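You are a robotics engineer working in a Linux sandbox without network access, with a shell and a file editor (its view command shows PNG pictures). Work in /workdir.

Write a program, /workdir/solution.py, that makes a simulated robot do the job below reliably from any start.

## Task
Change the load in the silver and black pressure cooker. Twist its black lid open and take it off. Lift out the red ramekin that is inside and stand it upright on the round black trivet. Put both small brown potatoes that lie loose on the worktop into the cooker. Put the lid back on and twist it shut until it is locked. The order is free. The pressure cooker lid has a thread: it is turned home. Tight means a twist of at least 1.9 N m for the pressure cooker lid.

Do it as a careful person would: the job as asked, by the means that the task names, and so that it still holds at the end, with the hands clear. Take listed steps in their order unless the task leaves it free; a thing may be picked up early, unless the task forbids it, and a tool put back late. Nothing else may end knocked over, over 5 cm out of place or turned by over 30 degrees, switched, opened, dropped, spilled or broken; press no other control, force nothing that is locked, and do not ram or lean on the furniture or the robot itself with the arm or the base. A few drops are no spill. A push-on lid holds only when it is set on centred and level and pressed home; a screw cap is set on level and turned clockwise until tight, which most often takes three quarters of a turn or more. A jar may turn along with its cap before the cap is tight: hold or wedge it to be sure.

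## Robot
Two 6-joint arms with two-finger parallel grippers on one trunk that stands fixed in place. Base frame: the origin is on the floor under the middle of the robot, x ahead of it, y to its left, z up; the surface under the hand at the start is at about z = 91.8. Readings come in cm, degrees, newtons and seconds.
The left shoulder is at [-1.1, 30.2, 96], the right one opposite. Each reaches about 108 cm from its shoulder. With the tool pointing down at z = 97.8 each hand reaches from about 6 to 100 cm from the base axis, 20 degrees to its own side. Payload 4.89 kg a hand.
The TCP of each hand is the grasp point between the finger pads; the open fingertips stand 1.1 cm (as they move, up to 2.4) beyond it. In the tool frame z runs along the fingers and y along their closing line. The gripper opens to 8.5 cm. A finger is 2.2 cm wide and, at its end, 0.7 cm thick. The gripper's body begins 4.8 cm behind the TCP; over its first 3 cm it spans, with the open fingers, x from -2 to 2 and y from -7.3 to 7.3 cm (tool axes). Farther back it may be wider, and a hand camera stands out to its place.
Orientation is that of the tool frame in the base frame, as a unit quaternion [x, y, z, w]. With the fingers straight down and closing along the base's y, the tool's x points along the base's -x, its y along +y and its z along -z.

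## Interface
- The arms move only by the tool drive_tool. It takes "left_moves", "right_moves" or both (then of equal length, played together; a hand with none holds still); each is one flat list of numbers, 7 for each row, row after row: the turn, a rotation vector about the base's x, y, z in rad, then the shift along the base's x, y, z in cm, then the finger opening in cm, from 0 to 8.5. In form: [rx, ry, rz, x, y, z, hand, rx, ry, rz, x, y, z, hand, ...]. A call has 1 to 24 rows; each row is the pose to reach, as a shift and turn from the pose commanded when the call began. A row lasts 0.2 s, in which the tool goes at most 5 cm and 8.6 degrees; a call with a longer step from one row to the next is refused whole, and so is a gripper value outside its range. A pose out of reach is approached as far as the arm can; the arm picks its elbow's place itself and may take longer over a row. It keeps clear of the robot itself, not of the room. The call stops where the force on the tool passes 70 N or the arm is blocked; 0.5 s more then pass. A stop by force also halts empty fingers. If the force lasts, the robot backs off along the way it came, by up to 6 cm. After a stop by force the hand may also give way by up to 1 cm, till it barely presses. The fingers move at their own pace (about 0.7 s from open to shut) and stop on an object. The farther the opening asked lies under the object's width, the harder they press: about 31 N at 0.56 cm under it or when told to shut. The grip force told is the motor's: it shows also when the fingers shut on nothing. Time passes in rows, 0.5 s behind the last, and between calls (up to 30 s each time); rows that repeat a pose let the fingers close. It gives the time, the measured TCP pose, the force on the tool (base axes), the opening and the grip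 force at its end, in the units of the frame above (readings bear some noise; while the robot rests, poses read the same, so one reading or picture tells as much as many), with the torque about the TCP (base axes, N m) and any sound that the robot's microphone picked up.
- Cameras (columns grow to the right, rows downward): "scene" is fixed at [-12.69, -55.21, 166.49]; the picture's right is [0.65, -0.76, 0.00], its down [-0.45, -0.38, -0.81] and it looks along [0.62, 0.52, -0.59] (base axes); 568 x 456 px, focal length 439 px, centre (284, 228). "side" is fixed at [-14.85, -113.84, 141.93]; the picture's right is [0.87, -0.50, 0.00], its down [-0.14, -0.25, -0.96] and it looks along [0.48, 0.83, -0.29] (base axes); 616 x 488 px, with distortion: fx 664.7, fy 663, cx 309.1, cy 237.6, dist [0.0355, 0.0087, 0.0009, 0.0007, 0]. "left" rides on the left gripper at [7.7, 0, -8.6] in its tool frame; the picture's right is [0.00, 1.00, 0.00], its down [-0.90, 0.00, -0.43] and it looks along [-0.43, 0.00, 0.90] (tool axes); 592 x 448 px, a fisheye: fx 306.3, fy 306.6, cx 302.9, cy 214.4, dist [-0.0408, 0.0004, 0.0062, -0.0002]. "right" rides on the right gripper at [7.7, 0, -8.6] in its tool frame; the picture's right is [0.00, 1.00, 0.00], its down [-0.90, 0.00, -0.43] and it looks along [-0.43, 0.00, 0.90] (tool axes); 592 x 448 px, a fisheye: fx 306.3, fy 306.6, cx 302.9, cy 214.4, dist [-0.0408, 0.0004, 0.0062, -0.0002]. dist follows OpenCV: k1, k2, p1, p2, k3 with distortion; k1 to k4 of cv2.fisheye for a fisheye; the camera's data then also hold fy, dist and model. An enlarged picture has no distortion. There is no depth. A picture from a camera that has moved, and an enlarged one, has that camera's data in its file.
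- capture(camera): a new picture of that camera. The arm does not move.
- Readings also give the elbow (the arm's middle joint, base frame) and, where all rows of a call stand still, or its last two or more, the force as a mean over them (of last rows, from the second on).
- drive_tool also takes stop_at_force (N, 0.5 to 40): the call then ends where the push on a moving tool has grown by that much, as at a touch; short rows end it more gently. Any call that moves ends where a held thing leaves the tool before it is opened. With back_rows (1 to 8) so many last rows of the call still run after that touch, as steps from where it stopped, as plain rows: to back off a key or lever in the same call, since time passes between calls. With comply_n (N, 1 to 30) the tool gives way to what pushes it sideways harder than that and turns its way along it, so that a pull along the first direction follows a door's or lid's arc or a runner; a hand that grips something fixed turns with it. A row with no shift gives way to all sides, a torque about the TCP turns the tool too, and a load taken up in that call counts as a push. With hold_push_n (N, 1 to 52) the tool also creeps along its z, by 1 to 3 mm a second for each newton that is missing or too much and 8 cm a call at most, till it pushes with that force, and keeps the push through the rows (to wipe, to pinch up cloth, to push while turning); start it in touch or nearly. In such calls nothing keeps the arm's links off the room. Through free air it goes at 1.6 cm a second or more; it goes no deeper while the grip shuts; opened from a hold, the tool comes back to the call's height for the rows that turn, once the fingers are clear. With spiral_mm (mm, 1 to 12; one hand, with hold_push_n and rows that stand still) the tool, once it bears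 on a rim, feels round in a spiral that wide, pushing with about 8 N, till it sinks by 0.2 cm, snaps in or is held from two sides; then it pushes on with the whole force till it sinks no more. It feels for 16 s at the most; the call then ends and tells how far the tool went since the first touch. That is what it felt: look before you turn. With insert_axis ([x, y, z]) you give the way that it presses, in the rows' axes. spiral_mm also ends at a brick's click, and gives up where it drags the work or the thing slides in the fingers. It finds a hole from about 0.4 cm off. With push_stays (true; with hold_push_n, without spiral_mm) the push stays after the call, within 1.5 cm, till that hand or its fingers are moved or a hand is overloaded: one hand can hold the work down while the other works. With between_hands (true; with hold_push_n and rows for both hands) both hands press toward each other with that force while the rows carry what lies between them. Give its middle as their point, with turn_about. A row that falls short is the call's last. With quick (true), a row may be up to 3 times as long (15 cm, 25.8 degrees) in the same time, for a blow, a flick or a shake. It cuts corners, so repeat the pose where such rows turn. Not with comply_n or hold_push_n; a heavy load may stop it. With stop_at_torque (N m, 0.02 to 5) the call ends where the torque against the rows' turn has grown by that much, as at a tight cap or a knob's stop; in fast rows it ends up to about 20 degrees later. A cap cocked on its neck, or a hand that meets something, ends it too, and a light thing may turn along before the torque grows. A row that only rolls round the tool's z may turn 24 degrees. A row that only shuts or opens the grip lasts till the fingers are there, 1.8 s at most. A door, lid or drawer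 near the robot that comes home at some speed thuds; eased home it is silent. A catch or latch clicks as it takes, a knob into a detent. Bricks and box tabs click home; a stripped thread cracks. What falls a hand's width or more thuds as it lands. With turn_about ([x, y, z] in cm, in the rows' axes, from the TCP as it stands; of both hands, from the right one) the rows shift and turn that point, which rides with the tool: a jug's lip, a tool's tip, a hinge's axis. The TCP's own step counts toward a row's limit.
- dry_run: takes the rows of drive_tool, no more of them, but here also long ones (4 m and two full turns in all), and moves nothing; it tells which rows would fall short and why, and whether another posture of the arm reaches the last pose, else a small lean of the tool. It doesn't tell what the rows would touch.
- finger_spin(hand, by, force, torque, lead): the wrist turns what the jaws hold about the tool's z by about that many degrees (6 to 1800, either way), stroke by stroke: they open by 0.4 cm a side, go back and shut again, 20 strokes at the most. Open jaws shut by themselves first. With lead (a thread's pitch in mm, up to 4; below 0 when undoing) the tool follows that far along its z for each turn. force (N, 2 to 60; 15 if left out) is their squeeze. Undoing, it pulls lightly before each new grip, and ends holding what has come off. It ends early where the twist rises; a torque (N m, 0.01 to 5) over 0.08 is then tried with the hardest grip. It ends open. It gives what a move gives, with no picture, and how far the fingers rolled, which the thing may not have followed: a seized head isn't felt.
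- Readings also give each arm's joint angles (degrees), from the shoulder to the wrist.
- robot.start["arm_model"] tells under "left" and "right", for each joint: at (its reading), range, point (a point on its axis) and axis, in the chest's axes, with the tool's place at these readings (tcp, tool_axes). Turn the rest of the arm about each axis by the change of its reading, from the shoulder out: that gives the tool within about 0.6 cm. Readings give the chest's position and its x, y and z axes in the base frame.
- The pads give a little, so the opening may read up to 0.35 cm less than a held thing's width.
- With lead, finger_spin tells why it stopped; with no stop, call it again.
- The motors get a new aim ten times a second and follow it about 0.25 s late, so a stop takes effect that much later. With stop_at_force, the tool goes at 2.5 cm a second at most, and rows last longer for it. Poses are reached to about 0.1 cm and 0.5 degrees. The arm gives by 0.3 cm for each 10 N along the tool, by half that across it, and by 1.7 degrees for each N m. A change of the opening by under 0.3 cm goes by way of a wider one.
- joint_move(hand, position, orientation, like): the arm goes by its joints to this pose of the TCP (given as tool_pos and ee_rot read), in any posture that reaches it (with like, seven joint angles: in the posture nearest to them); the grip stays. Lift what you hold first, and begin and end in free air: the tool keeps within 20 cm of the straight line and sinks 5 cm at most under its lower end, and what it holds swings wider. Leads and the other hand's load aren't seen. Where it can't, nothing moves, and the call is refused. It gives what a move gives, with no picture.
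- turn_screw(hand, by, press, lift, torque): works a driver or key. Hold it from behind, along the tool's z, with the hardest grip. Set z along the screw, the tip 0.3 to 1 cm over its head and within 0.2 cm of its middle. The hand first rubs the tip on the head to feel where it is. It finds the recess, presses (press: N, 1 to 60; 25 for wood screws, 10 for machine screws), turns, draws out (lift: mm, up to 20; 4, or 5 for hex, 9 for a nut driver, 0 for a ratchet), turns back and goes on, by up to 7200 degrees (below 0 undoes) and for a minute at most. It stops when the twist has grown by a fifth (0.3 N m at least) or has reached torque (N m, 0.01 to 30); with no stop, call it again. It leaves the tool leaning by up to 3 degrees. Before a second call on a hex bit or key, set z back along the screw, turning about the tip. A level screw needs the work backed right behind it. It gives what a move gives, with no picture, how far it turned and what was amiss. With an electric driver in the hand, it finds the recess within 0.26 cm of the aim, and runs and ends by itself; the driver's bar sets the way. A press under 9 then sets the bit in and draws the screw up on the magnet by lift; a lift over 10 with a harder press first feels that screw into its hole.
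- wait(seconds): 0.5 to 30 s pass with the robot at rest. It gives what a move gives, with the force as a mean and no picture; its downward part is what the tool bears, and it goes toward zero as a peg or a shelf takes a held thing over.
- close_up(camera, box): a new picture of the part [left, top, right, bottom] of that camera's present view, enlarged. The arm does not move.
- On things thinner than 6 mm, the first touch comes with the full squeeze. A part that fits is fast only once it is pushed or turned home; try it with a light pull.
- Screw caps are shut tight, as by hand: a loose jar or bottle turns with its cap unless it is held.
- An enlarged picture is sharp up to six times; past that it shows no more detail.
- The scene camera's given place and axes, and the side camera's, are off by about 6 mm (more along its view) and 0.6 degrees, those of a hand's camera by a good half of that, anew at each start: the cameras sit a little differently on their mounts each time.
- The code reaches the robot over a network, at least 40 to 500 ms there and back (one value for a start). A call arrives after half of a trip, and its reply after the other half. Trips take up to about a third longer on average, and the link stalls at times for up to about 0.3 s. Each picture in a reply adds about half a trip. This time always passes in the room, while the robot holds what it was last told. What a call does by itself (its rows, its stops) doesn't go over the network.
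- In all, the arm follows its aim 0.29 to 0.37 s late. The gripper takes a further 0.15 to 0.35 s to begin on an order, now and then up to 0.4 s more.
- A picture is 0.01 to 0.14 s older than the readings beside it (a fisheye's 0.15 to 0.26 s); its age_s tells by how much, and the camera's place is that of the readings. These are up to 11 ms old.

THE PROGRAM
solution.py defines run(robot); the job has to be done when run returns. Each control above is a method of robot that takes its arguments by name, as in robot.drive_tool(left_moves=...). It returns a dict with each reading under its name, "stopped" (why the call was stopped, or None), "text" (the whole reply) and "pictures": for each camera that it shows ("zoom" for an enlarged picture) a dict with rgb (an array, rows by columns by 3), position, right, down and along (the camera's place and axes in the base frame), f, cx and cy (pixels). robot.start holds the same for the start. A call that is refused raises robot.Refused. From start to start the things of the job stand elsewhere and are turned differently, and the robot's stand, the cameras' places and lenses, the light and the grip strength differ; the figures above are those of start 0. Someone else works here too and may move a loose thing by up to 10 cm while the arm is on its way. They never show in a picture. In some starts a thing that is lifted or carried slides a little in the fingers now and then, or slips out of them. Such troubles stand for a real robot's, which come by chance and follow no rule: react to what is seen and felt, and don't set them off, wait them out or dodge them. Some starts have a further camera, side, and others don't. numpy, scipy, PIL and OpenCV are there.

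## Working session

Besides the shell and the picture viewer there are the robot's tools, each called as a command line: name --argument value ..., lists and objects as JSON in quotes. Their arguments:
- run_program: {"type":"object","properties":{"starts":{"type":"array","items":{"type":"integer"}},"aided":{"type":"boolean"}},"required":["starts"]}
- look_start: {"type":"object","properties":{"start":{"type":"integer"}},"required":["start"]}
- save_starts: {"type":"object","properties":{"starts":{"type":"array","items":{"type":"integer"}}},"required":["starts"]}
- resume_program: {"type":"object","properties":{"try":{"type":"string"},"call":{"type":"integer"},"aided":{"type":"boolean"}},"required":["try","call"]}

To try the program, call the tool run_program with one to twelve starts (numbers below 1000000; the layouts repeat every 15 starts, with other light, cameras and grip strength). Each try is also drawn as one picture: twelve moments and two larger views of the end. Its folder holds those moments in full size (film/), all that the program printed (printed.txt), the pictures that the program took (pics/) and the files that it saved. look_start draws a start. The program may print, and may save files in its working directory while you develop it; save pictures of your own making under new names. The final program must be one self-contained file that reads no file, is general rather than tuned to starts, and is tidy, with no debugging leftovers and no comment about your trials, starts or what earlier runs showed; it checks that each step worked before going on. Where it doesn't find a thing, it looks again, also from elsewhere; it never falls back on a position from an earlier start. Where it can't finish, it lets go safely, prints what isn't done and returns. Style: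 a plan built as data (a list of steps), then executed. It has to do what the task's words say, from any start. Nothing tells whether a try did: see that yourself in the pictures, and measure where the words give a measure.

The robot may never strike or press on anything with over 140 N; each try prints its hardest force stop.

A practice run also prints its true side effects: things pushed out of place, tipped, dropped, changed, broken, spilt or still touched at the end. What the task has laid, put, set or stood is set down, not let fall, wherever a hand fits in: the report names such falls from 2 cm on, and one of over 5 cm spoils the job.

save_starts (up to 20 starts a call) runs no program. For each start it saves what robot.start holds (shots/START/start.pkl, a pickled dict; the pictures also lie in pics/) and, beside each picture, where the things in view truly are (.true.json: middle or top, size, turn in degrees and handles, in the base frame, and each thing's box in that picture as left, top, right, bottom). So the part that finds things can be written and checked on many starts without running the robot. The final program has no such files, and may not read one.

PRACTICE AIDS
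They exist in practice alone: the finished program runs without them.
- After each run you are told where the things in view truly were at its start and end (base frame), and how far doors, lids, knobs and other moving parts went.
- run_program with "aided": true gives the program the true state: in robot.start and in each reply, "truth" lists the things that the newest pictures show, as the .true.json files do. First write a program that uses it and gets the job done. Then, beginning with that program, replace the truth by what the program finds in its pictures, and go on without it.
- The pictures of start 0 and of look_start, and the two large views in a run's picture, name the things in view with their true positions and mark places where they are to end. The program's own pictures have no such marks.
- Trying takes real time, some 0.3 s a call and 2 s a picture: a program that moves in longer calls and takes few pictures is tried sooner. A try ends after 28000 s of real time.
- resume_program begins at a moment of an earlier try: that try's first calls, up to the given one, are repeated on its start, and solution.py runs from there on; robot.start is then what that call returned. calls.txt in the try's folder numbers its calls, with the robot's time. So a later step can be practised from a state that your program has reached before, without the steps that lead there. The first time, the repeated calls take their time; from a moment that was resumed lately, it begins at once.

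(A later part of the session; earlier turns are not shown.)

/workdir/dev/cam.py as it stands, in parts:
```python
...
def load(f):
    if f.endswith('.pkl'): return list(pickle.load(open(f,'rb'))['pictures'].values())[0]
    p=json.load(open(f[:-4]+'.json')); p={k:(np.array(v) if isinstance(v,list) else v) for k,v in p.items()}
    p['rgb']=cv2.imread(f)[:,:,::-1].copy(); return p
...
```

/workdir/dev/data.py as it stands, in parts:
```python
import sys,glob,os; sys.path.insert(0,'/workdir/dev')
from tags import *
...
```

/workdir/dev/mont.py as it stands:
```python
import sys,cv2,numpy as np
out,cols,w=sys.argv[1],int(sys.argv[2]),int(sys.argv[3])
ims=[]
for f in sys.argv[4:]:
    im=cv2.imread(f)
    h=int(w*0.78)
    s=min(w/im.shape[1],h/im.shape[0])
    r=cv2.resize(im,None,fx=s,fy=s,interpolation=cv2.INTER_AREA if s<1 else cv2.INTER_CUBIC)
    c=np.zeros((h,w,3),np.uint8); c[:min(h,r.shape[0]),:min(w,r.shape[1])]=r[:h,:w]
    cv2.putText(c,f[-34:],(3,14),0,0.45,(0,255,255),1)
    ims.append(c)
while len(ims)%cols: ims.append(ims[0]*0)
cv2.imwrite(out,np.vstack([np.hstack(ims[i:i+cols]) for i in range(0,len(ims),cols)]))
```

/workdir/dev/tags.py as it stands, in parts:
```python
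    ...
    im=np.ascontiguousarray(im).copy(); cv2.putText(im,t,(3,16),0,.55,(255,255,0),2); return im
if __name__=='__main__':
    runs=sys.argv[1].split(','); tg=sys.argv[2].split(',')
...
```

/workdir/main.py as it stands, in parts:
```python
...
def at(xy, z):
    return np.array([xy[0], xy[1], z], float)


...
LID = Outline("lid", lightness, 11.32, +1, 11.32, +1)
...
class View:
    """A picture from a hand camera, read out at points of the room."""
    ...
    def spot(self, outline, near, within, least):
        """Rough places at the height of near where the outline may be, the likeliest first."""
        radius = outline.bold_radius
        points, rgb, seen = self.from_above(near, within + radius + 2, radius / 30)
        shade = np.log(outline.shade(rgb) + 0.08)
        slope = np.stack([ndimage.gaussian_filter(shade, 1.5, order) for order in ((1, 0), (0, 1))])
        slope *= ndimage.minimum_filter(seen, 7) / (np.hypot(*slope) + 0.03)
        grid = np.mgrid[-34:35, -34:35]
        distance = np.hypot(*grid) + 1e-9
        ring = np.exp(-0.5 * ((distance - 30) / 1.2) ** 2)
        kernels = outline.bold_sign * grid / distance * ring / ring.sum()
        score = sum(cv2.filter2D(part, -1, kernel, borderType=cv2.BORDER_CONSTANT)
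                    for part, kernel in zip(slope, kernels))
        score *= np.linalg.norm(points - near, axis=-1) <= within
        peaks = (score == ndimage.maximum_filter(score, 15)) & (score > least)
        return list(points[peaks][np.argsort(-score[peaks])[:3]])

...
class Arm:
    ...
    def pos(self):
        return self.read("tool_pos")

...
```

run_program --starts '[70,71,73,74,75,76,77,78,79,80,82,132]'

```text
start 70: the program ran to its end; ended at 486 s after 212 calls; force stops 0; side effects: none; picture: runs/024_start70/film.png
truly, at the start (base frame, cm): pressure cooker middle [65.0, 5.0, 100.0], turned -90.0 degrees; trivet top [51.3, 37.2, 93.6], turned -44.0 degrees; potato middle [45.7, 1.2, 93.5], turned 8.0 degrees; potato middle [45.1, -53.1, 93.9], turned -151.0 degrees; pressure cooker lid middle [65.0, 5.0, 111.9], turned -90.0 degrees; cooker cook key middle [54.0, 7.3, 96.2], slid to -0.0 (shut 0.0, open 0.2); cooker off key middle [54.0, 2.7, 96.2], slid to -0.0 (shut 0.0, open 0.2); pressure cooker cord middle [69.0, -18.9, 94.7]; trivet middle [51.3, 37.2, 92.7], turned -44.0 degrees
truly, at the end (base frame, cm): pressure cooker middle [65.0, 5.0, 100.0], turned -90.0 degrees; ramekin middle [51.1, 37.2, 95.9], turned -131.0 degrees; trivet top [51.3, 37.2, 93.6], turned -44.0 degrees; potato middle [65.1, 0.2, 96.5], turned -100.0 degrees; potato middle [65.1, 8.8, 96.9], turned -85.0 degrees; trivet middle [51.3, 37.2, 92.7], turned -44.0 degrees; pressure cooker lid middle [65.0, 5.0, 111.9], turned -90.0 degrees; cooker cook key middle [54.0, 7.3, 96.2], slid to -0.0 (shut 0.0, open 0.2)
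truly, parts that move: cooker cook key slides from 0 (shut) to 2 (open) mm: -0 at the start, -0 to -0 on the way, -0 at the end; cooker off key slides from 0 (shut) to 2 (open) mm: -0 at the start, -0 to -0 on the way, -0 at the end; linen drawer slides from 0 (shut) to 400 (open) mm: 0 at the start, 0 to 0 on the way, 0 at the end; cutlery drawer slides from 0 (shut) to 400 (open) mm: 0 at the start, 0 to 0 on the way, 0 at the end; corn starch box flap turns from 0 (shut) to 170 (open) degrees: 100 at the start, 100 to 100 on the way, 100 at the end; end drawer slides from 0 (shut) to 400 (open) mm: 0 at the start, 0 to 0 on the way, 0 at the end
Done: the ramekin is on the trivet and both potatoes are in the locked cooker.

start 71: the program ran to its end; ended at 485 s after 210 calls; force stops 0; side effects: none; picture: runs/024_start71/film.png
truly, at the start (base frame, cm): pressure cooker middle [60.0, 0.0, 100.0], turned -90.0 degrees; trivet top [47.2, 34.9, 93.6], turned -123.0 degrees; potato middle [43.3, -45.2, 93.5], turned -79.0 degrees; potato middle [55.3, -31.7, 93.9], turned -26.0 degrees; pressure cooker lid middle [60.0, 0.0, 111.9], turned -90.0 degrees; cooker cook key middle [49.0, 2.3, 96.2], slid to -0.0 (shut 0.0, open 0.2); cooker off key middle [49.0, -2.3, 96.2], slid to -0.0 (shut 0.0, open 0.2); trivet middle [47.2, 34.9, 92.7], turned -123.0 degrees
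truly, at the end (base frame, cm): pressure cooker middle [60.0, 0.0, 100.0], turned -90.0 degrees; ramekin middle [46.9, 34.7, 95.9], turned -42.0 degrees; trivet top [47.2, 34.9, 93.6], turned -123.0 degrees; potato middle [60.0, -4.5, 96.5], turned 73.0 degrees; potato middle [60.1, 4.0, 96.9], turned -73.0 degrees; trivet middle [47.2, 34.9, 92.7], turned -123.0 degrees; pressure cooker lid middle [60.0, 0.0, 111.9], turned -89.0 degrees; pressure cooker cord middle [64.0, -23.9, 94.7]; cooker cook key middle [49.0, 2.3, 96.2], slid to -0.0 (shut 0.0, open 0.2); cooker off key middle [49.0, -2.2, 96.2], slid to -0.0 (shut 0.0, open 0.2)
truly, parts that move: cooker cook key slides from 0 (shut) to 2 (open) mm: -0 at the start, -0 to -0 on the way, -0 at the end; cooker off key slides from 0 (shut) to 2 (open) mm: -0 at the start, -0 to -0 on the way, -0 at the end; linen drawer slides from 0 (shut) to 400 (open) mm: 0 at the start, 0 to 0 on the way, 0 at the end; corn starch box flap turns from 0 (shut) to 170 (open) degrees: 100 at the start, 100 to 100 on the way, 100 at the end; cutlery drawer slides from 0 (shut) to 400 (open) mm: 0 at the start, 0 to 0 on the way, 0 at the end; utensil drawer slides from 0 (shut) to 400 (open) mm: 0 at the start, 0 to 0 on the way, 0 at the end; end drawer slides from 0 (shut) to 400 (open) mm: 0 at the start, 0 to 0 on the way, 0 at the end
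Done: the ramekin is on the trivet and both potatoes are in the locked cooker.

start 73: the program ran to its end; ended at 516 s after 203 calls; force stops 0; side effects: none; picture: runs/024_start73/film.png
truly, at the start (base frame, cm): pressure cooker middle [60.0, 0.0, 100.0], turned -90.0 degrees; trivet top [47.6, 28.8, 93.6], turned -52.0 degrees; potato middle [55.4, -33.3, 93.5], turned -25.0 degrees; potato middle [38.4, -38.8, 93.9], turned -116.0 degrees; pressure cooker lid middle [60.0, 0.0, 111.9], turned -90.0 degrees; cooker cook key middle [49.0, 2.3, 96.2], slid to -0.0 (shut 0.0, open 0.2); cooker off key middle [49.0, -2.3, 96.2], slid to -0.0 (shut 0.0, open 0.2); pressure cooker cord middle [64.0, -23.9, 94.7]; trivet middle [47.6, 28.8, 92.7], turned -52.0 degrees; pressure cooker plug middle [67.0, -27.0, 92.9], turned -90.0 degrees
truly, at the end (base frame, cm): pressure cooker middle [60.0, 0.0, 100.0], turned -90.0 degrees; ramekin middle [47.5, 28.7, 95.9], turned -41.0 degrees; trivet top [47.6, 28.8, 93.6], turned -52.0 degrees; potato middle [59.9, 4.7, 96.5], turned 64.0 degrees; potato middle [60.2, -4.1, 96.9], turned 88.0 degrees; trivet middle [47.6, 28.8, 92.7], turned -52.0 degrees; pressure cooker lid middle [60.0, 0.0, 111.9], turned -90.0 degrees; pressure cooker cord middle [63.9, -23.9, 94.7]; cooker cook key middle [49.0, 2.4, 96.2], slid to -0.0 (shut 0.0, open 0.2); cooker off key middle [49.0, -2.2, 96.2], slid to -0.0 (shut 0.0, open 0.2)
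truly, parts that move: cooker cook key slides from 0 (shut) to 2 (open) mm: -0 at the start, -0 to -0 on the way, -0 at the end; cooker off key slides from 0 (shut) to 2 (open) mm: -0 at the start, -0 to -0 on the way, -0 at the end; linen drawer slides from 0 (shut) to 400 (open) mm: 0 at the start, 0 to 0 on the way, 0 at the end; corn starch box flap turns from 0 (shut) to 170 (open) degrees: 100 at the start, 100 to 100 on the way, 100 at the end; cutlery drawer slides from 0 (shut) to 400 (open) mm: 0 at the start, 0 to 0 on the way, 0 at the end; end drawer slides from 0 (shut) to 400 (open) mm: 0 at the start, 0 to 0 on the way, 0 at the end
Done: the ramekin is on the trivet and both potatoes are in the locked cooker.

start 74: the program ran to its end; ended at 453 s after 205 calls; force stops 0; side effects: none; picture: runs/024_start74/film.png
truly, at the start (base frame, cm): pressure cooker middle [65.0, 0.0, 100.0], turned -90.0 degrees; trivet top [50.9, 40.5, 93.6], turned 151.0 degrees; potato middle [45.3, -0.8, 93.5], turned -16.0 degrees; potato middle [58.2, -38.0, 93.9], turned 173.0 degrees; pressure cooker lid middle [65.0, 0.0, 111.9], turned -90.0 degrees; cooker cook key middle [54.0, 2.3, 96.2], slid to -0.0 (shut 0.0, open 0.2); cooker off key middle [54.0, -2.3, 96.2], slid to -0.0 (shut 0.0, open 0.2)
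truly, at the end (base frame, cm): pressure cooker middle [65.0, 0.0, 100.0], turned -90.0 degrees; ramekin middle [50.7, 40.3, 95.9], turned -44.0 degrees; trivet top [50.9, 40.5, 93.6], turned 151.0 degrees; potato middle [65.1, -4.4, 96.5], turned -108.0 degrees; potato middle [64.9, 4.2, 96.9], turned -98.0 degrees; trivet middle [50.9, 40.5, 92.7], turned 151.0 degrees; pressure cooker lid middle [65.0, 0.0, 111.9], turned -89.0 degrees
truly, parts that move: cooker cook key slides from 0 (shut) to 2 (open) mm: -0 at the start, -0 to -0 on the way, -0 at the end; cooker off key slides from 0 (shut) to 2 (open) mm: -0 at the start, -0 to -0 on the way, -0 at the end; linen drawer slides from 0 (shut) to 400 (open) mm: 0 at the start, 0 to 0 on the way, 0 at the end; corn starch box flap turns from 0 (shut) to 170 (open) degrees: 100 at the start, 100 to 100 on the way, 100 at the end; baking soda box flap turns from 0 (shut) to 170 (open) degrees: 84 at the start, 84 to 84 on the way, 84 at the end; cutlery drawer slides from 0 (shut) to 400 (open) mm: 0 at the start, 0 to 0 on the way, 0 at the end; utensil drawer slides from 0 (shut) to 400 (open) mm: 0 at the start, 0 to 0 on the way, 0 at the end; end drawer slides from 0 (shut) to 400 (open) mm: 0 at the start, 0 to 0 on the way, 0 at the end
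Done: the ramekin is on the trivet and both potatoes are in the locked cooker.

start 75: the program ran to its end; ended at 540 s after 232 calls; force stops 0; side effects: none; picture: runs/024_start75/film.png
truly, at the start (base frame, cm): pressure cooker middle [60.0, 0.0, 100.0], turned -90.0 degrees; trivet top [44.7, 35.5, 93.6], turned -172.0 degrees; potato middle [56.1, -44.2, 93.5], turned -10.0 degrees; potato middle [49.9, -34.3, 93.9], turned 61.0 degrees; pressure cooker lid middle [60.0, 0.0, 111.9], turned -90.0 degrees; cooker cook key middle [49.0, 2.3, 96.2], slid to -0.0 (shut 0.0, open 0.2); cooker off key middle [49.0, -2.3, 96.2], slid to -0.0 (shut 0.0, open 0.2); trivet middle [44.7, 35.5, 92.7], turned -172.0 degrees
truly, at the end (base frame, cm): pressure cooker middle [60.0, 0.0, 100.0], turned -90.0 degrees; ramekin middle [44.7, 35.3, 95.9], turned -41.0 degrees; trivet top [44.7, 35.5, 93.6], turned -172.0 degrees; potato middle [59.9, -4.4, 96.5], turned -113.0 degrees; potato middle [60.0, 4.9, 96.9], turned 93.0 degrees; trivet middle [44.7, 35.5, 92.7], turned -172.0 degrees; pressure cooker lid middle [60.0, 0.0, 111.9], turned -90.0 degrees; pressure cooker cord middle [64.0, -23.9, 94.7]; cooker cook key middle [49.0, 2.3, 96.2], slid to -0.0 (shut 0.0, open 0.2); cooker off key middle [49.0, -2.2, 96.2], slid to -0.0 (shut 0.0, open 0.2)
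truly, parts that move: cooker cook key slides from 0 (shut) to 2 (open) mm: -0 at the start, -0 to -0 on the way, -0 at the end; cooker off key slides from 0 (shut) to 2 (open) mm: -0 at the start, -0 to -0 on the way, -0 at the end; linen drawer slides from 0 (shut) to 400 (open) mm: 0 at the start, 0 to 0 on the way, 0 at the end; corn starch box flap turns from 0 (shut) to 170 (open) degrees: 100 at the start, 100 to 100 on the way, 100 at the end; cutlery drawer slides from 0 (shut) to 400 (open) mm: 0 at the start, 0 to 0 on the way, 0 at the end; utensil drawer slides from 0 (shut) to 400 (open) mm: 0 at the start, 0 to 0 on the way, 0 at the end; end drawer slides from 0 (shut) to 400 (open) mm: 0 at the start, 0 to 0 on the way, 0 at the end
Trying to twist the lid open and lay it aside: the lid slipped out of the fingers.
Done: the ramekin is on the trivet and both potatoes are in the locked cooker.

start 76: the program ran to its end; ended at 519 s after 227 calls; force stops 0; side effects: none; picture: runs/024_start76/film.png
truly, at the start (base frame, cm): pressure cooker middle [65.0, 5.0, 100.0], turned -90.0 degrees; trivet top [53.9, 35.9, 93.6], turned 77.0 degrees; potato middle [63.1, -18.3, 93.5], turned -14.0 degrees; potato middle [52.2, -18.8, 93.9], turned -5.0 degrees; pressure cooker lid middle [65.0, 5.0, 111.9], turned -90.0 degrees; cooker cook key middle [54.0, 7.3, 96.2], slid to -0.0 (shut 0.0, open 0.2); trivet middle [53.9, 35.9, 92.7], turned 77.0 degrees; cooker off key middle [54.0, 2.7, 96.2], slid to -0.0 (shut 0.0, open 0.2)
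truly, at the end (base frame, cm): pressure cooker middle [65.0, 5.0, 100.0], turned -90.0 degrees; ramekin middle [53.7, 35.7, 95.9], turned -41.0 degrees; trivet top [53.9, 35.9, 93.6], turned 77.0 degrees; potato middle [65.0, 0.7, 96.5], turned -101.0 degrees; potato middle [65.0, 9.8, 96.9], turned 96.0 degrees; trivet middle [53.9, 35.9, 92.7], turned 77.0 degrees; pressure cooker lid middle [65.0, 5.0, 111.9], turned -90.0 degrees; cooker cook key middle [54.0, 7.3, 96.2], slid to -0.0 (shut 0.0, open 0.2)
truly, parts that move: cooker cook key slides from 0 (shut) to 2 (open) mm: -0 at the start, -0 to -0 on the way, -0 at the end; cooker off key slides from 0 (shut) to 2 (open) mm: -0 at the start, -0 to -0 on the way, -0 at the end; linen drawer slides from 0 (shut) to 400 (open) mm: 0 at the start, 0 to 0 on the way, 0 at the end; corn starch box flap turns from 0 (shut) to 170 (open) degrees: 100 at the start, 100 to 100 on the way, 100 at the end; cutlery drawer slides from 0 (shut) to 400 (open) mm: 0 at the start, 0 to 0 on the way, 0 at the end; end drawer slides from 0 (shut) to 400 (open) mm: 0 at the start, 0 to 0 on the way, 0 at the end
Trying to stand the ramekin on the trivet: the ramekin slipped out of the fingers.
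Done: the ramekin is on the trivet and both potatoes are in the locked cooker.

start 77: the program ran to its end; ended at 467 s after 232 calls; force stops 0; side effects: none; picture: runs/024_start77/film.png
truly, at the start (base frame, cm): pressure cooker middle [65.0, 0.0, 100.0], turned -90.0 degrees; trivet top [54.0, 34.4, 93.6], turned 62.0 degrees; potato middle [54.7, -19.8, 93.5], turned -18.0 degrees; potato middle [45.6, -32.6, 93.9], turned -55.0 degrees; pressure cooker lid middle [65.0, 0.0, 111.9], turned -90.0 degrees; cooker off key middle [54.0, -2.3, 96.2], slid to -0.0 (shut 0.0, open 0.2); cooker cook key middle [54.0, 2.3, 96.2], slid to -0.0 (shut 0.0, open 0.2)
truly, at the end (base frame, cm): pressure cooker middle [65.0, 0.0, 100.0], turned -90.0 degrees; ramekin middle [53.9, 34.1, 95.9], turned -47.0 degrees; trivet top [54.0, 34.4, 93.6], turned 62.0 degrees; potato middle [65.0, -4.5, 96.5], turned -124.0 degrees; potato middle [65.2, 4.8, 96.9], turned 59.0 degrees; trivet middle [54.0, 34.4, 92.7], turned 62.0 degrees; pressure cooker lid middle [65.0, 0.0, 111.9], turned -90.0 degrees
truly, parts that move: cooker off key slides from 0 (shut) to 2 (open) mm: -0 at the start, -0 to -0 on the way, -0 at the end; cooker cook key slides from 0 (shut) to 2 (open) mm: -0 at the start, -0 to -0 on the way, -0 at the end; linen drawer slides from 0 (shut) to 400 (open) mm: 0 at the start, 0 to 0 on the way, 0 at the end; corn starch box flap turns from 0 (shut) to 170 (open) degrees: 100 at the start, 100 to 100 on the way, 100 at the end; cutlery drawer slides from 0 (shut) to 400 (open) mm: 0 at the start, 0 to 0 on the way, 0 at the end; utensil drawer slides from 0 (shut) to 400 (open) mm: 0 at the start, 0 to 0 on the way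, 0 at the end; end drawer slides from 0 (shut) to 400 (open) mm: 0 at the start, 0 to 0 on the way, 0 at the end
Trying to twist the lid open and lay it aside: the lid slid in the fingers.
Done: the ramekin is on the trivet and both potatoes are in the locked cooker.

start 78: the program ran to its end; ended at 494 s after 208 calls; force stops 0; side effects: none; picture: runs/024_start78/film.png
truly, at the start (base frame, cm): pressure cooker middle [60.0, -5.0, 100.0], turned -90.0 degrees; trivet top [45.1, 44.1, 93.6], turned -103.0 degrees; potato middle [59.0, -29.9, 93.5], turned 115.0 degrees; potato middle [54.9, -51.2, 93.9], turned -115.0 degrees; pressure cooker lid middle [60.0, -5.0, 111.9], turned -90.0 degrees; cooker off key middle [49.0, -7.3, 96.2], slid to -0.0 (shut 0.0, open 0.2); cooker cook key middle [49.0, -2.7, 96.2], slid to -0.0 (shut 0.0, open 0.2); pressure cooker cord middle [64.0, -29.0, 94.7]; pressure cooker plug middle [67.0, -31.9, 92.9], turned -87.0 degrees
truly, at the end (base frame, cm): pressure cooker middle [59.9, -5.0, 100.0], turned -91.0 degrees; ramekin middle [45.0, 43.9, 95.9], turned -46.0 degrees; trivet top [45.1, 44.1, 93.6], turned -103.0 degrees; potato middle [60.0, -0.5, 96.5], turned 73.0 degrees; potato middle [60.0, -9.1, 96.9], turned 98.0 degrees; pressure cooker lid middle [59.9, -5.0, 111.9], turned -90.0 degrees; trivet middle [45.1, 44.1, 92.7], turned -103.0 degrees; cooker off key middle [48.9, -7.2, 96.2], slid to -0.0 (shut 0.0, open 0.2); pressure cooker cord middle [64.0, -29.0, 94.7]; cooker cook key middle [49.0, -2.7, 96.2], slid to -0.0 (shut 0.0, open 0.2)
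truly, parts that move: cooker off key slides from 0 (shut) to 2 (open) mm: -0 at the start, -0 to -0 on the way, -0 at the end; cooker cook key slides from 0 (shut) to 2 (open) mm: -0 at the start, -0 to -0 on the way, -0 at the end; linen drawer slides from 0 (shut) to 400 (open) mm: 0 at the start, 0 to 0 on the way, 0 at the end; corn starch box flap turns from 0 (shut) to 170 (open) degrees: 100 at the start, 100 to 100 on the way, 100 at the end; baking soda box flap turns from 0 (shut) to 170 (open) degrees: 84 at the start, 84 to 84 on the way, 84 at the end; utensil drawer slides from 0 (shut) to 400 (open) mm: 0 at the start, 0 to 0 on the way, 0 at the end; cutlery drawer slides from 0 (shut) to 400 (open) mm: 0 at the start, 0 to 0 on the way, 0 at the end; end drawer slides from 0 (shut) to 400 (open) mm: 0 at the start, 0 to 0 on the way, 0 at the end
Done: the ramekin is on the trivet and both potatoes are in the locked cooker.

start 79: the program ran to its end; ended at 457 s after 202 calls; force stops 0; side effects: none; picture: runs/024_start79/film.png
truly, at the start (base frame, cm): pressure cooker middle [60.0, 0.0, 100.0], turned -90.0 degrees; trivet top [49.8, 36.4, 93.6], turned 97.0 degrees; potato middle [41.5, -21.5, 93.5], turned -88.0 degrees; potato middle [43.8, -36.6, 93.9], turned 38.0 degrees; pressure cooker lid middle [60.0, 0.0, 111.9], turned -90.0 degrees; cooker cook key middle [49.0, 2.3, 96.2], slid to -0.0 (shut 0.0, open 0.2); cooker off key middle [49.0, -2.3, 96.2], slid to -0.0 (shut 0.0, open 0.2); trivet middle [49.8, 36.4, 92.7], turned 97.0 degrees
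truly, at the end (base frame, cm): pressure cooker middle [60.0, 0.0, 100.0], turned -90.0 degrees; ramekin middle [49.6, 36.0, 95.9], turned -48.0 degrees; trivet top [49.8, 36.4, 93.6], turned 97.0 degrees; potato middle [60.0, -4.4, 96.5], turned -140.0 degrees; potato middle [60.3, 4.9, 96.9], turned 38.0 degrees; trivet middle [49.8, 36.4, 92.7], turned 97.0 degrees; pressure cooker lid middle [60.0, 0.0, 111.9], turned -89.0 degrees; pressure cooker cord middle [64.0, -23.9, 94.7]; cooker cook key middle [49.0, 2.3, 96.2], slid to -0.0 (shut 0.0, open 0.2); cooker off key middle [49.0, -2.2, 96.2], slid to -0.0 (shut 0.0, open 0.2)
truly, parts that move: cooker cook key slides from 0 (shut) to 2 (open) mm: -0 at the start, -0 to -0 on the way, -0 at the end; cooker off key slides from 0 (shut) to 2 (open) mm: -0 at the start, -0 to -0 on the way, -0 at the end; linen drawer slides from 0 (shut) to 400 (open) mm: 0 at the start, 0 to 0 on the way, 0 at the end; corn starch box flap turns from 0 (shut) to 170 (open) degrees: 100 at the start, 100 to 100 on the way, 100 at the end; cutlery drawer slides from 0 (shut) to 400 (open) mm: 0 at the start, 0 to 0 on the way, 0 at the end; utensil drawer slides from 0 (shut) to 400 (open) mm: 0 at the start, 0 to 0 on the way, 0 at the end; end drawer slides from 0 (shut) to 400 (open) mm: 0 at the start, 0 to 0 on the way, 0 at the end
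Done: the ramekin is on the trivet and both potatoes are in the locked cooker.

start 80: the program ran to its end; ended at 452 s after 203 calls; force stops 0; side effects: none; picture: runs/024_start80/film.png
truly, at the start (base frame, cm): pressure cooker middle [60.0, -5.0, 100.0], turned -90.0 degrees; trivet top [45.9, 21.6, 93.6], turned -4.0 degrees; potato middle [58.2, -27.0, 93.5], turned -117.0 degrees; potato middle [40.8, -47.8, 93.9], turned -63.0 degrees; pressure cooker lid middle [60.0, -5.0, 111.9], turned -90.0 degrees; cooker cook key middle [49.0, -2.7, 96.2], slid to -0.0 (shut 0.0, open 0.2); trivet middle [45.9, 21.6, 92.7], turned -4.0 degrees; cooker off key middle [49.0, -7.3, 96.2], slid to -0.0 (shut 0.0, open 0.2)
truly, at the end (base frame, cm): pressure cooker middle [60.0, -5.0, 100.0], turned -90.0 degrees; ramekin middle [45.7, 21.1, 95.9], turned -37.0 degrees; trivet top [45.9, 21.6, 93.6], turned -4.0 degrees; potato middle [60.1, -0.5, 96.5], turned -112.0 degrees; potato middle [60.2, -9.4, 96.9], turned -169.0 degrees; trivet middle [45.9, 21.6, 92.7], turned -4.0 degrees; pressure cooker lid middle [60.0, -5.0, 111.9], turned -89.0 degrees; cooker off key middle [49.0, -7.2, 96.2], slid to -0.0 (shut 0.0, open 0.2); pressure cooker cord middle [64.0, -28.9, 94.7]; cooker cook key middle [49.0, -2.7, 96.2], slid to -0.0 (shut 0.0, open 0.2)
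truly, parts that move: cooker cook key slides from 0 (shut) to 2 (open) mm: -0 at the start, -0 to -0 on the way, -0 at the end; cooker off key slides from 0 (shut) to 2 (open) mm: -0 at the start, -0 to -0 on the way, -0 at the end; linen drawer slides from 0 (shut) to 400 (open) mm: 0 at the start, 0 to 0 on the way, 0 at the end; cutlery drawer slides from 0 (shut) to 400 (open) mm: 0 at the start, 0 to 0 on the way, 0 at the end; corn starch box flap turns from 0 (shut) to 170 (open) degrees: 100 at the start, 100 to 100 on the way, 100 at the end; utensil drawer slides from 0 (shut) to 400 (open) mm: 0 at the start, 0 to 0 on the way, 0 at the end; end drawer slides from 0 (shut) to 400 (open) mm: 0 at the start, 0 to 0 on the way, 0 at the end
Done: the ramekin is on the trivet and both potatoes are in the locked cooker.

start 82: the program ran to its end; ended at 366 s after 161 calls; force stops 0; side effects: none; picture: runs/024_start82/film.png
truly, at the start (base frame, cm): pressure cooker middle [70.0, 0.0, 100.0], turned -90.0 degrees; trivet top [53.1, 45.0, 93.6], turned -95.0 degrees; potato middle [78.1, -16.5, 93.9], turned 76.0 degrees; potato middle [65.3, -24.9, 93.9], turned -146.0 degrees; pressure cooker lid middle [70.0, 0.0, 111.9], turned -90.0 degrees; cooker off key middle [59.0, -2.3, 96.2], slid to -0.0 (shut 0.0, open 0.2); cooker cook key middle [59.0, 2.3, 96.2], slid to -0.0 (shut 0.0, open 0.2)
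truly, at the end (base frame, cm): pressure cooker middle [70.0, 0.0, 100.0], turned -90.0 degrees; trivet top [53.1, 45.0, 93.6], turned -95.0 degrees; potato middle [78.1, -16.5, 93.9], turned 76.0 degrees; potato middle [65.3, -24.9, 93.9], turned -146.0 degrees; trivet middle [53.1, 45.0, 92.7], turned -95.0 degrees
truly, parts that move: cooker off key slides from 0 (shut) to 2 (open) mm: -0 at the start, -0 to -0 on the way, -0 at the end; cooker cook key slides from 0 (shut) to 2 (open) mm: -0 at the start, -0 to -0 on the way, -0 at the end
Trying to find the cooker: the lid was not found.
Trying to find the cooker: the lid was not found.
Trying to find the cooker: the lid was not found.
Trying to find the cooker: the lid was not found.
Trying to find the cooker: the lid was not found.
Trying to find the cooker: the lid was not found.
Trying to find the cooker: the lid was not found.
Trying to find the cooker: the lid was not found.
Not done: find the cooker; twist the lid open and lay it aside; stand the ramekin on the trivet; put the first potato into the cooker; put the second potato into the cooker; put the lid on and twist it tight; see that the ramekin still stands; take the hands clear.

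start 132: the program ran to its end; ended at 455 s after 211 calls; force stops 0; side effects: none; picture: runs/024_start132/film.png
truly, at the start (base frame, cm): pressure cooker middle [70.0, -5.0, 100.0], turned -90.0 degrees; trivet top [57.3, 37.6, 93.6], turned 104.0 degrees; potato middle [54.1, -14.1, 93.5], turned 84.0 degrees; potato middle [60.6, -58.5, 93.9], turned -76.0 degrees; pressure cooker lid middle [70.0, -5.0, 111.9], turned -90.0 degrees; cooker cook key middle [59.0, -2.7, 96.2], slid to -0.0 (shut 0.0, open 0.2); cooker off key middle [59.0, -7.3, 96.2], slid to -0.0 (shut 0.0, open 0.2)
truly, at the end (base frame, cm): pressure cooker middle [70.1, -5.0, 100.0], turned -91.0 degrees; ramekin middle [57.1, 37.4, 95.9], turned -48.0 degrees; trivet top [57.3, 37.6, 93.6], turned 104.0 degrees; potato middle [70.1, -0.6, 96.5], turned 92.0 degrees; potato middle [70.0, -9.1, 96.9], turned 107.0 degrees; trivet middle [57.3, 37.6, 92.7], turned 104.0 degrees; pressure cooker lid middle [70.1, -5.0, 111.9], turned -90.0 degrees
truly, parts that move: cooker cook key slides from 0 (shut) to 2 (open) mm: -0 at the start, -0 to -0 on the way, -0 at the end; cooker off key slides from 0 (shut) to 2 (open) mm: -0 at the start, -0 to -0 on the way, -0 at the end; linen drawer slides from 0 (shut) to 400 (open) mm: 0 at the start, 0 to 0 on the way, 0 at the end; corn starch box flap turns from 0 (shut) to 170 (open) degrees: 100 at the start, 100 to 100 on the way, 100 at the end; baking soda box flap turns from 0 (shut) to 170 (open) degrees: 84 at the start, 84 to 84 on the way, 84 at the end; cutlery drawer slides from 0 (shut) to 400 (open) mm: 0 at the start, 0 to 0 on the way, 0 at the end; utensil drawer slides from 0 (shut) to 400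 (open) mm: 0 at the start, 0 to 0 on the way, 0 at the end; end drawer slides from 0 (shut) to 400 (open) mm: 0 at the start, 0 to 0 on the way, 0 at the end
Done: the ramekin is on the trivet and both potatoes are in the locked cooker.
```

```bash
cd /workdir; ls runs/024_start82/pics | head -12; ls runs/024_start82/pics | wc -l; head -30 runs/024_start82/calls.txt | cut -c1-140; cat $(ls runs/024_start82/pics/*left*.json | sed -n 2p) | tr -d ' \n' | cut -c1-600; cat dev/views.py
```

```text
000_left.json
000_left.png
000_right.json
000_right.png
000_scene.json
000_scene.png
000_side.json
000_side.png
004_left.json
004_left.png
008_right.json
008_right.png
136
1 2.7 s drive_tool
2 5.7 s drive_tool
3 6.0 s capture
4 10.1 s drive_tool
5 13.9 s drive_tool
6 14.2 s capture
7 18.2 s drive_tool
8 18.5 s capture
9 19.1 s capture
10 22.3 s drive_tool
11 22.6 s capture
12 25.9 s drive_tool
13 28.9 s drive_tool
14 29.2 s capture
15 32.4 s drive_tool
16 35.8 s drive_tool
17 36.1 s capture
18 39.7 s drive_tool
19 43.1 s drive_tool
20 43.5 s capture
21 47.1 s drive_tool
22 50.9 s drive_tool
23 51.2 s capture
24 55.2 s drive_tool
25 59.0 s drive_tool
26 59.4 s capture
27 63.4 s drive_tool
28 63.7 s capture
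29 64.3 s capture
30 67.5 s drive_tool
{"position":[33.76,0.03,133.91],"right":[0.0005,1.0,0.0005],"down":[0.6767,-0.0007,0.7363],"along":[0.7363,-0.0001,-0.6767],"f":306.3,"cx":302.9,"cy":214.4,"fy":306.6,"dist":[-0.0408,0.0004,0.0062,-0.0002],"model":"fisheye","age_s":0.226}
# views(runglob, who) -> (run, n, View, truth dict name->list[(centre,yaw,tilt)], who)
import sys,glob,pickle,re,os,numpy as np
sys.path.insert(0,'/workdir'); import main as M
from main import *
def views(g,who=None):
    for d in sorted(glob.glob('/workdir/runs/'+g)):
        T={};last=None
        for l in open(d+'/log.txt'):
            if l.startswith('     truth'):
                last={}
                for t in re.findall(r"\('[^)]*\)",l):
                    t=eval(t); last.setdefault(t[0],[]).append((np.array(t[1]),t[2],t[3]))
            m=re.match(r'\s+(\d+) look',l)
            if m: T[int(m.group(1))]=last or {}; last=None
        for n in T:
            p,pos,q,w,err,wh=pickle.load(open(f'{d}/v{n:03d}.pkl','rb'))
            if who is None or any(x in wh for x in who): yield os.path.basename(d),n,View(p,pos,Rotation.from_quat(q),w,err),T[n],wh
```

```bash
cd /workdir && ./py dev/mont.py /tmp/a.png 3 520 runs/024_start82/pics/000_scene.png $(ls runs/024_start82/pics/*.png | sed -n 5,12p)
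```

```text
(no output)
```

View /tmp/a.png

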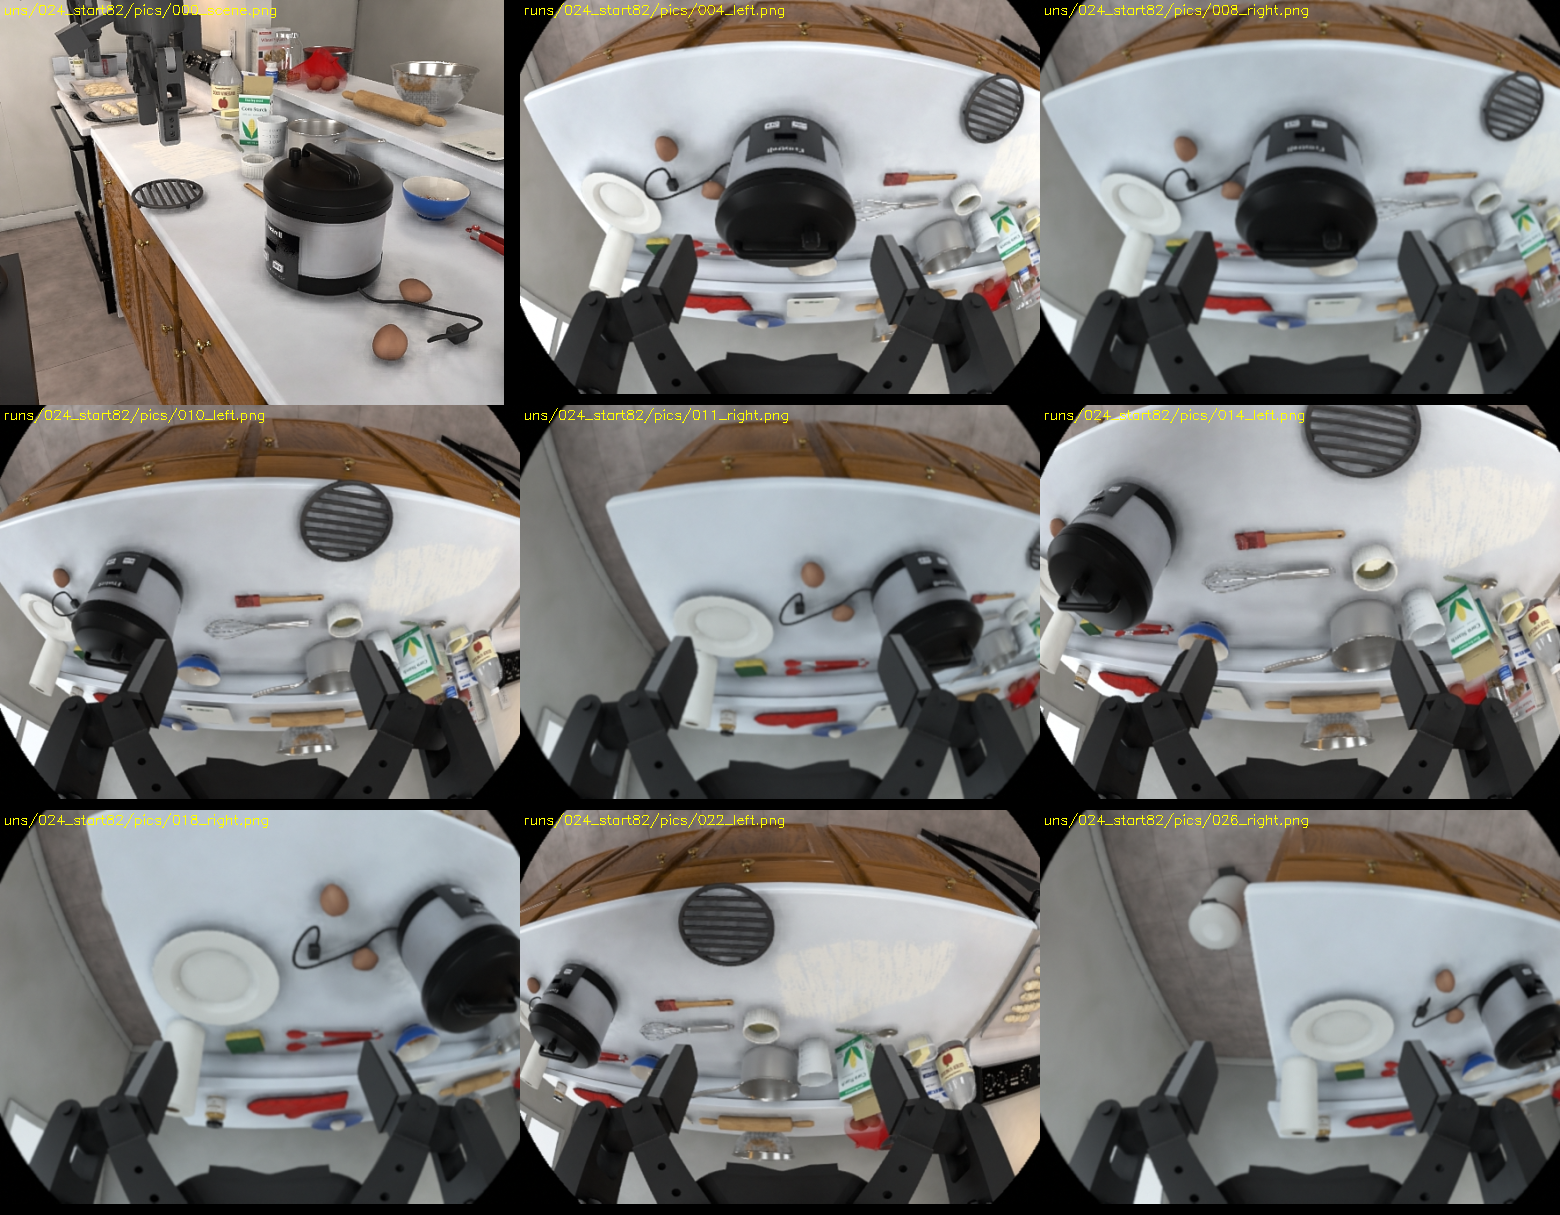

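```bash
cd /workdir && cat > dev/t_spot.py <<'EOF'
import sys,json; sys.path.insert(0,'/workdir/dev')
from views import *
from PIL import Image
import inspect,textwrap
src=textwrap.dedent(inspect.getsource(View.spot)).replace("return list(points[peaks][np.argsort(-score[peaks])[:3]])","o=np.argsort(-score[peaks])[:3]; return [(int(p[0]),int(p[1]),round(float(s),2)) for p,s in zip(points[peaks][o],score[peaks][o])]")
ns=dict(vars(M)); exec(src,ns); spot=ns['spot']
def fromfile(f,w=8.5):
    p=json.load(open(f[:-4]+'.json')); p['rgb']=np.array(Image.open(f).convert('RGB'))
    A=np.array([p['right'],p['down'],p['along']]).T; B=np.array([[0,1,0],[-.902,0,-.431],[-.431,0,.902]]).T
    rot=Rotation.from_matrix(A@np.linalg.inv(B)); pos=np.array(p['position'])-rot.apply([7.7,0,-8.6])
    return View(p,pos,rot,w,np.zeros(3))
if __name__=='__main__':
  for f in sorted(glob.glob('/workdir/runs/024_start82/pics/*.png'))[4:12]:
    v=fromfile(f); print(f[-14:],v.pos.round(),spot(v,LID,at(v.pos+15*X,109.8),45,0.15))
  for d in sorted(glob.glob('/workdir/runs/02[124]_*')):
    f=sorted(x for x in glob.glob(d+'/pics/*left.png') if '/000_' not in x)[0]
    v=fromfile(f); print(d[-11:],spot(v,LID,at(v.pos+15*X,109.8),45,0.15))
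EOF
./py dev/t_spot.py
```

```text
s/004_left.png [ 44.   0. 129.] [(68, 0, 0.4), (73, -2, 0.35), (60, 0, 0.31)]
/008_right.png [ 44.  -0. 129.] [(68, 0, 0.4), (73, -1, 0.39), (59, 0, 0.31)]
s/010_left.png [ 38.  30. 129.] [(57, 12, 0.27), (54, 7, 0.23), (42, 15, 0.22)]
/011_right.png [ 38. -30. 129.] [(57, -12, 0.31), (54, -17, 0.25), (53, -7, 0.19)]
s/014_left.png [ 56.  36. 129.] [(69, 4, 0.32), (62, 10, 0.31), (62, 3, 0.28)]
/018_right.png [ 56. -36. 129.] [(67, -2, 0.33), (64, -13, 0.28), (60, -20, 0.23)]
s/022_left.png [ 38.  56. 129.] [(57, 22, 0.27), (37, 52, 0.24), (38, 44, 0.23)]
/026_right.png [ 38. -56. 129.] [(57, -22, 0.3), (84, -43, 0.21), (53, -73, 0.19)]
021_start55 [(62, 4, 0.58), (58, 1, 0.43), (76, 1, 0.22)]
021_start56 [(59, 0, 0.63), (54, 0, 0.47), (101, 8, 0.22)]
021_start57 [(67, -5, 0.58), (59, -3, 0.29), (58, 1, 0.27)]
021_start58 [(58, 0, 0.59), (54, 0, 0.48), (47, 21, 0.2)]
021_start59 [(62, 0, 0.52), (57, 0, 0.32), (63, -8, 0.21)]
021_start60 [(59, 0, 0.62), (53, 0, 0.46), (101, 7, 0.21)]
021_start61 [(62, 4, 0.62), (58, 1, 0.41), (63, -1, 0.25)]
021_start62 [(63, 0, 0.53), (57, 0, 0.32), (62, -7, 0.23)]
021_start63 [(59, -4, 0.64), (54, -3, 0.48), (53, -8, 0.3)]
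021_start64 [(59, 0, 0.63), (54, 0, 0.47), (48, 23, 0.22)]
021_start65 [(59, -4, 0.65), (54, -3, 0.43), (57, -13, 0.24)]
021_start66 [(62, 0, 0.56), (58, -2, 0.37), (62, -7, 0.31)]
22_start102 [(67, -4, 0.59), (59, -2, 0.3), (59, 1, 0.27)]
22_start117 [(68, -4, 0.49), (58, 1, 0.27), (59, -2, 0.26)]
022_start57 [(67, -5, 0.59), (59, -3, 0.29), (58, 1, 0.28)]
022_start67 [(67, 0, 0.45), (59, 0, 0.28), (56, -5, 0.22)]
022_start68 [(63, 4, 0.62), (58, 1, 0.38), (51, -3, 0.29)]
022_start69 [(59, 4, 0.65), (54, 2, 0.44), (60, 0, 0.24)]
022_start72 [(68, -4, 0.52), (73, -6, 0.39), (59, -2, 0.31)]
022_start87 [(67, -5, 0.48), (59, -2, 0.29), (59, 1, 0.25)]
24_start132 [(67, -4, 0.52), (73, -6, 0.42), (59, -2, 0.32)]
024_start70 [(62, 4, 0.6), (57, 1, 0.36), (63, -6, 0.25)]
024_start71 [(58, 0, 0.64), (53, 0, 0.42), (60, -9, 0.21)]
024_start73 [(58, 0, 0.6), (54, 0, 0.47), (65, -6, 0.21)]
024_start74 [(62, 0, 0.56), (58, -1, 0.33), (62, -6, 0.24)]
024_start75 [(59, 0, 0.66), (53, 0, 0.44), (60, -8, 0.22)]
024_start76 [(63, 4, 0.57), (58, 2, 0.37), (78, 1, 0.22)]
024_start77 [(63, 0, 0.49), (58, 0, 0.29), (63, -8, 0.25)]
024_start78 [(58, -5, 0.68), (53, -2, 0.45), (56, -13, 0.23)]
024_start79 [(58, 0, 0.62), (54, 0, 0.48), (102, 8, 0.21)]
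024_start80 [(59, -4, 0.68), (54, -2, 0.46), (50, -7, 0.35)]
024_start82 [(68, 0, 0.4), (73, -2, 0.35), (60, 0, 0.31)]
```

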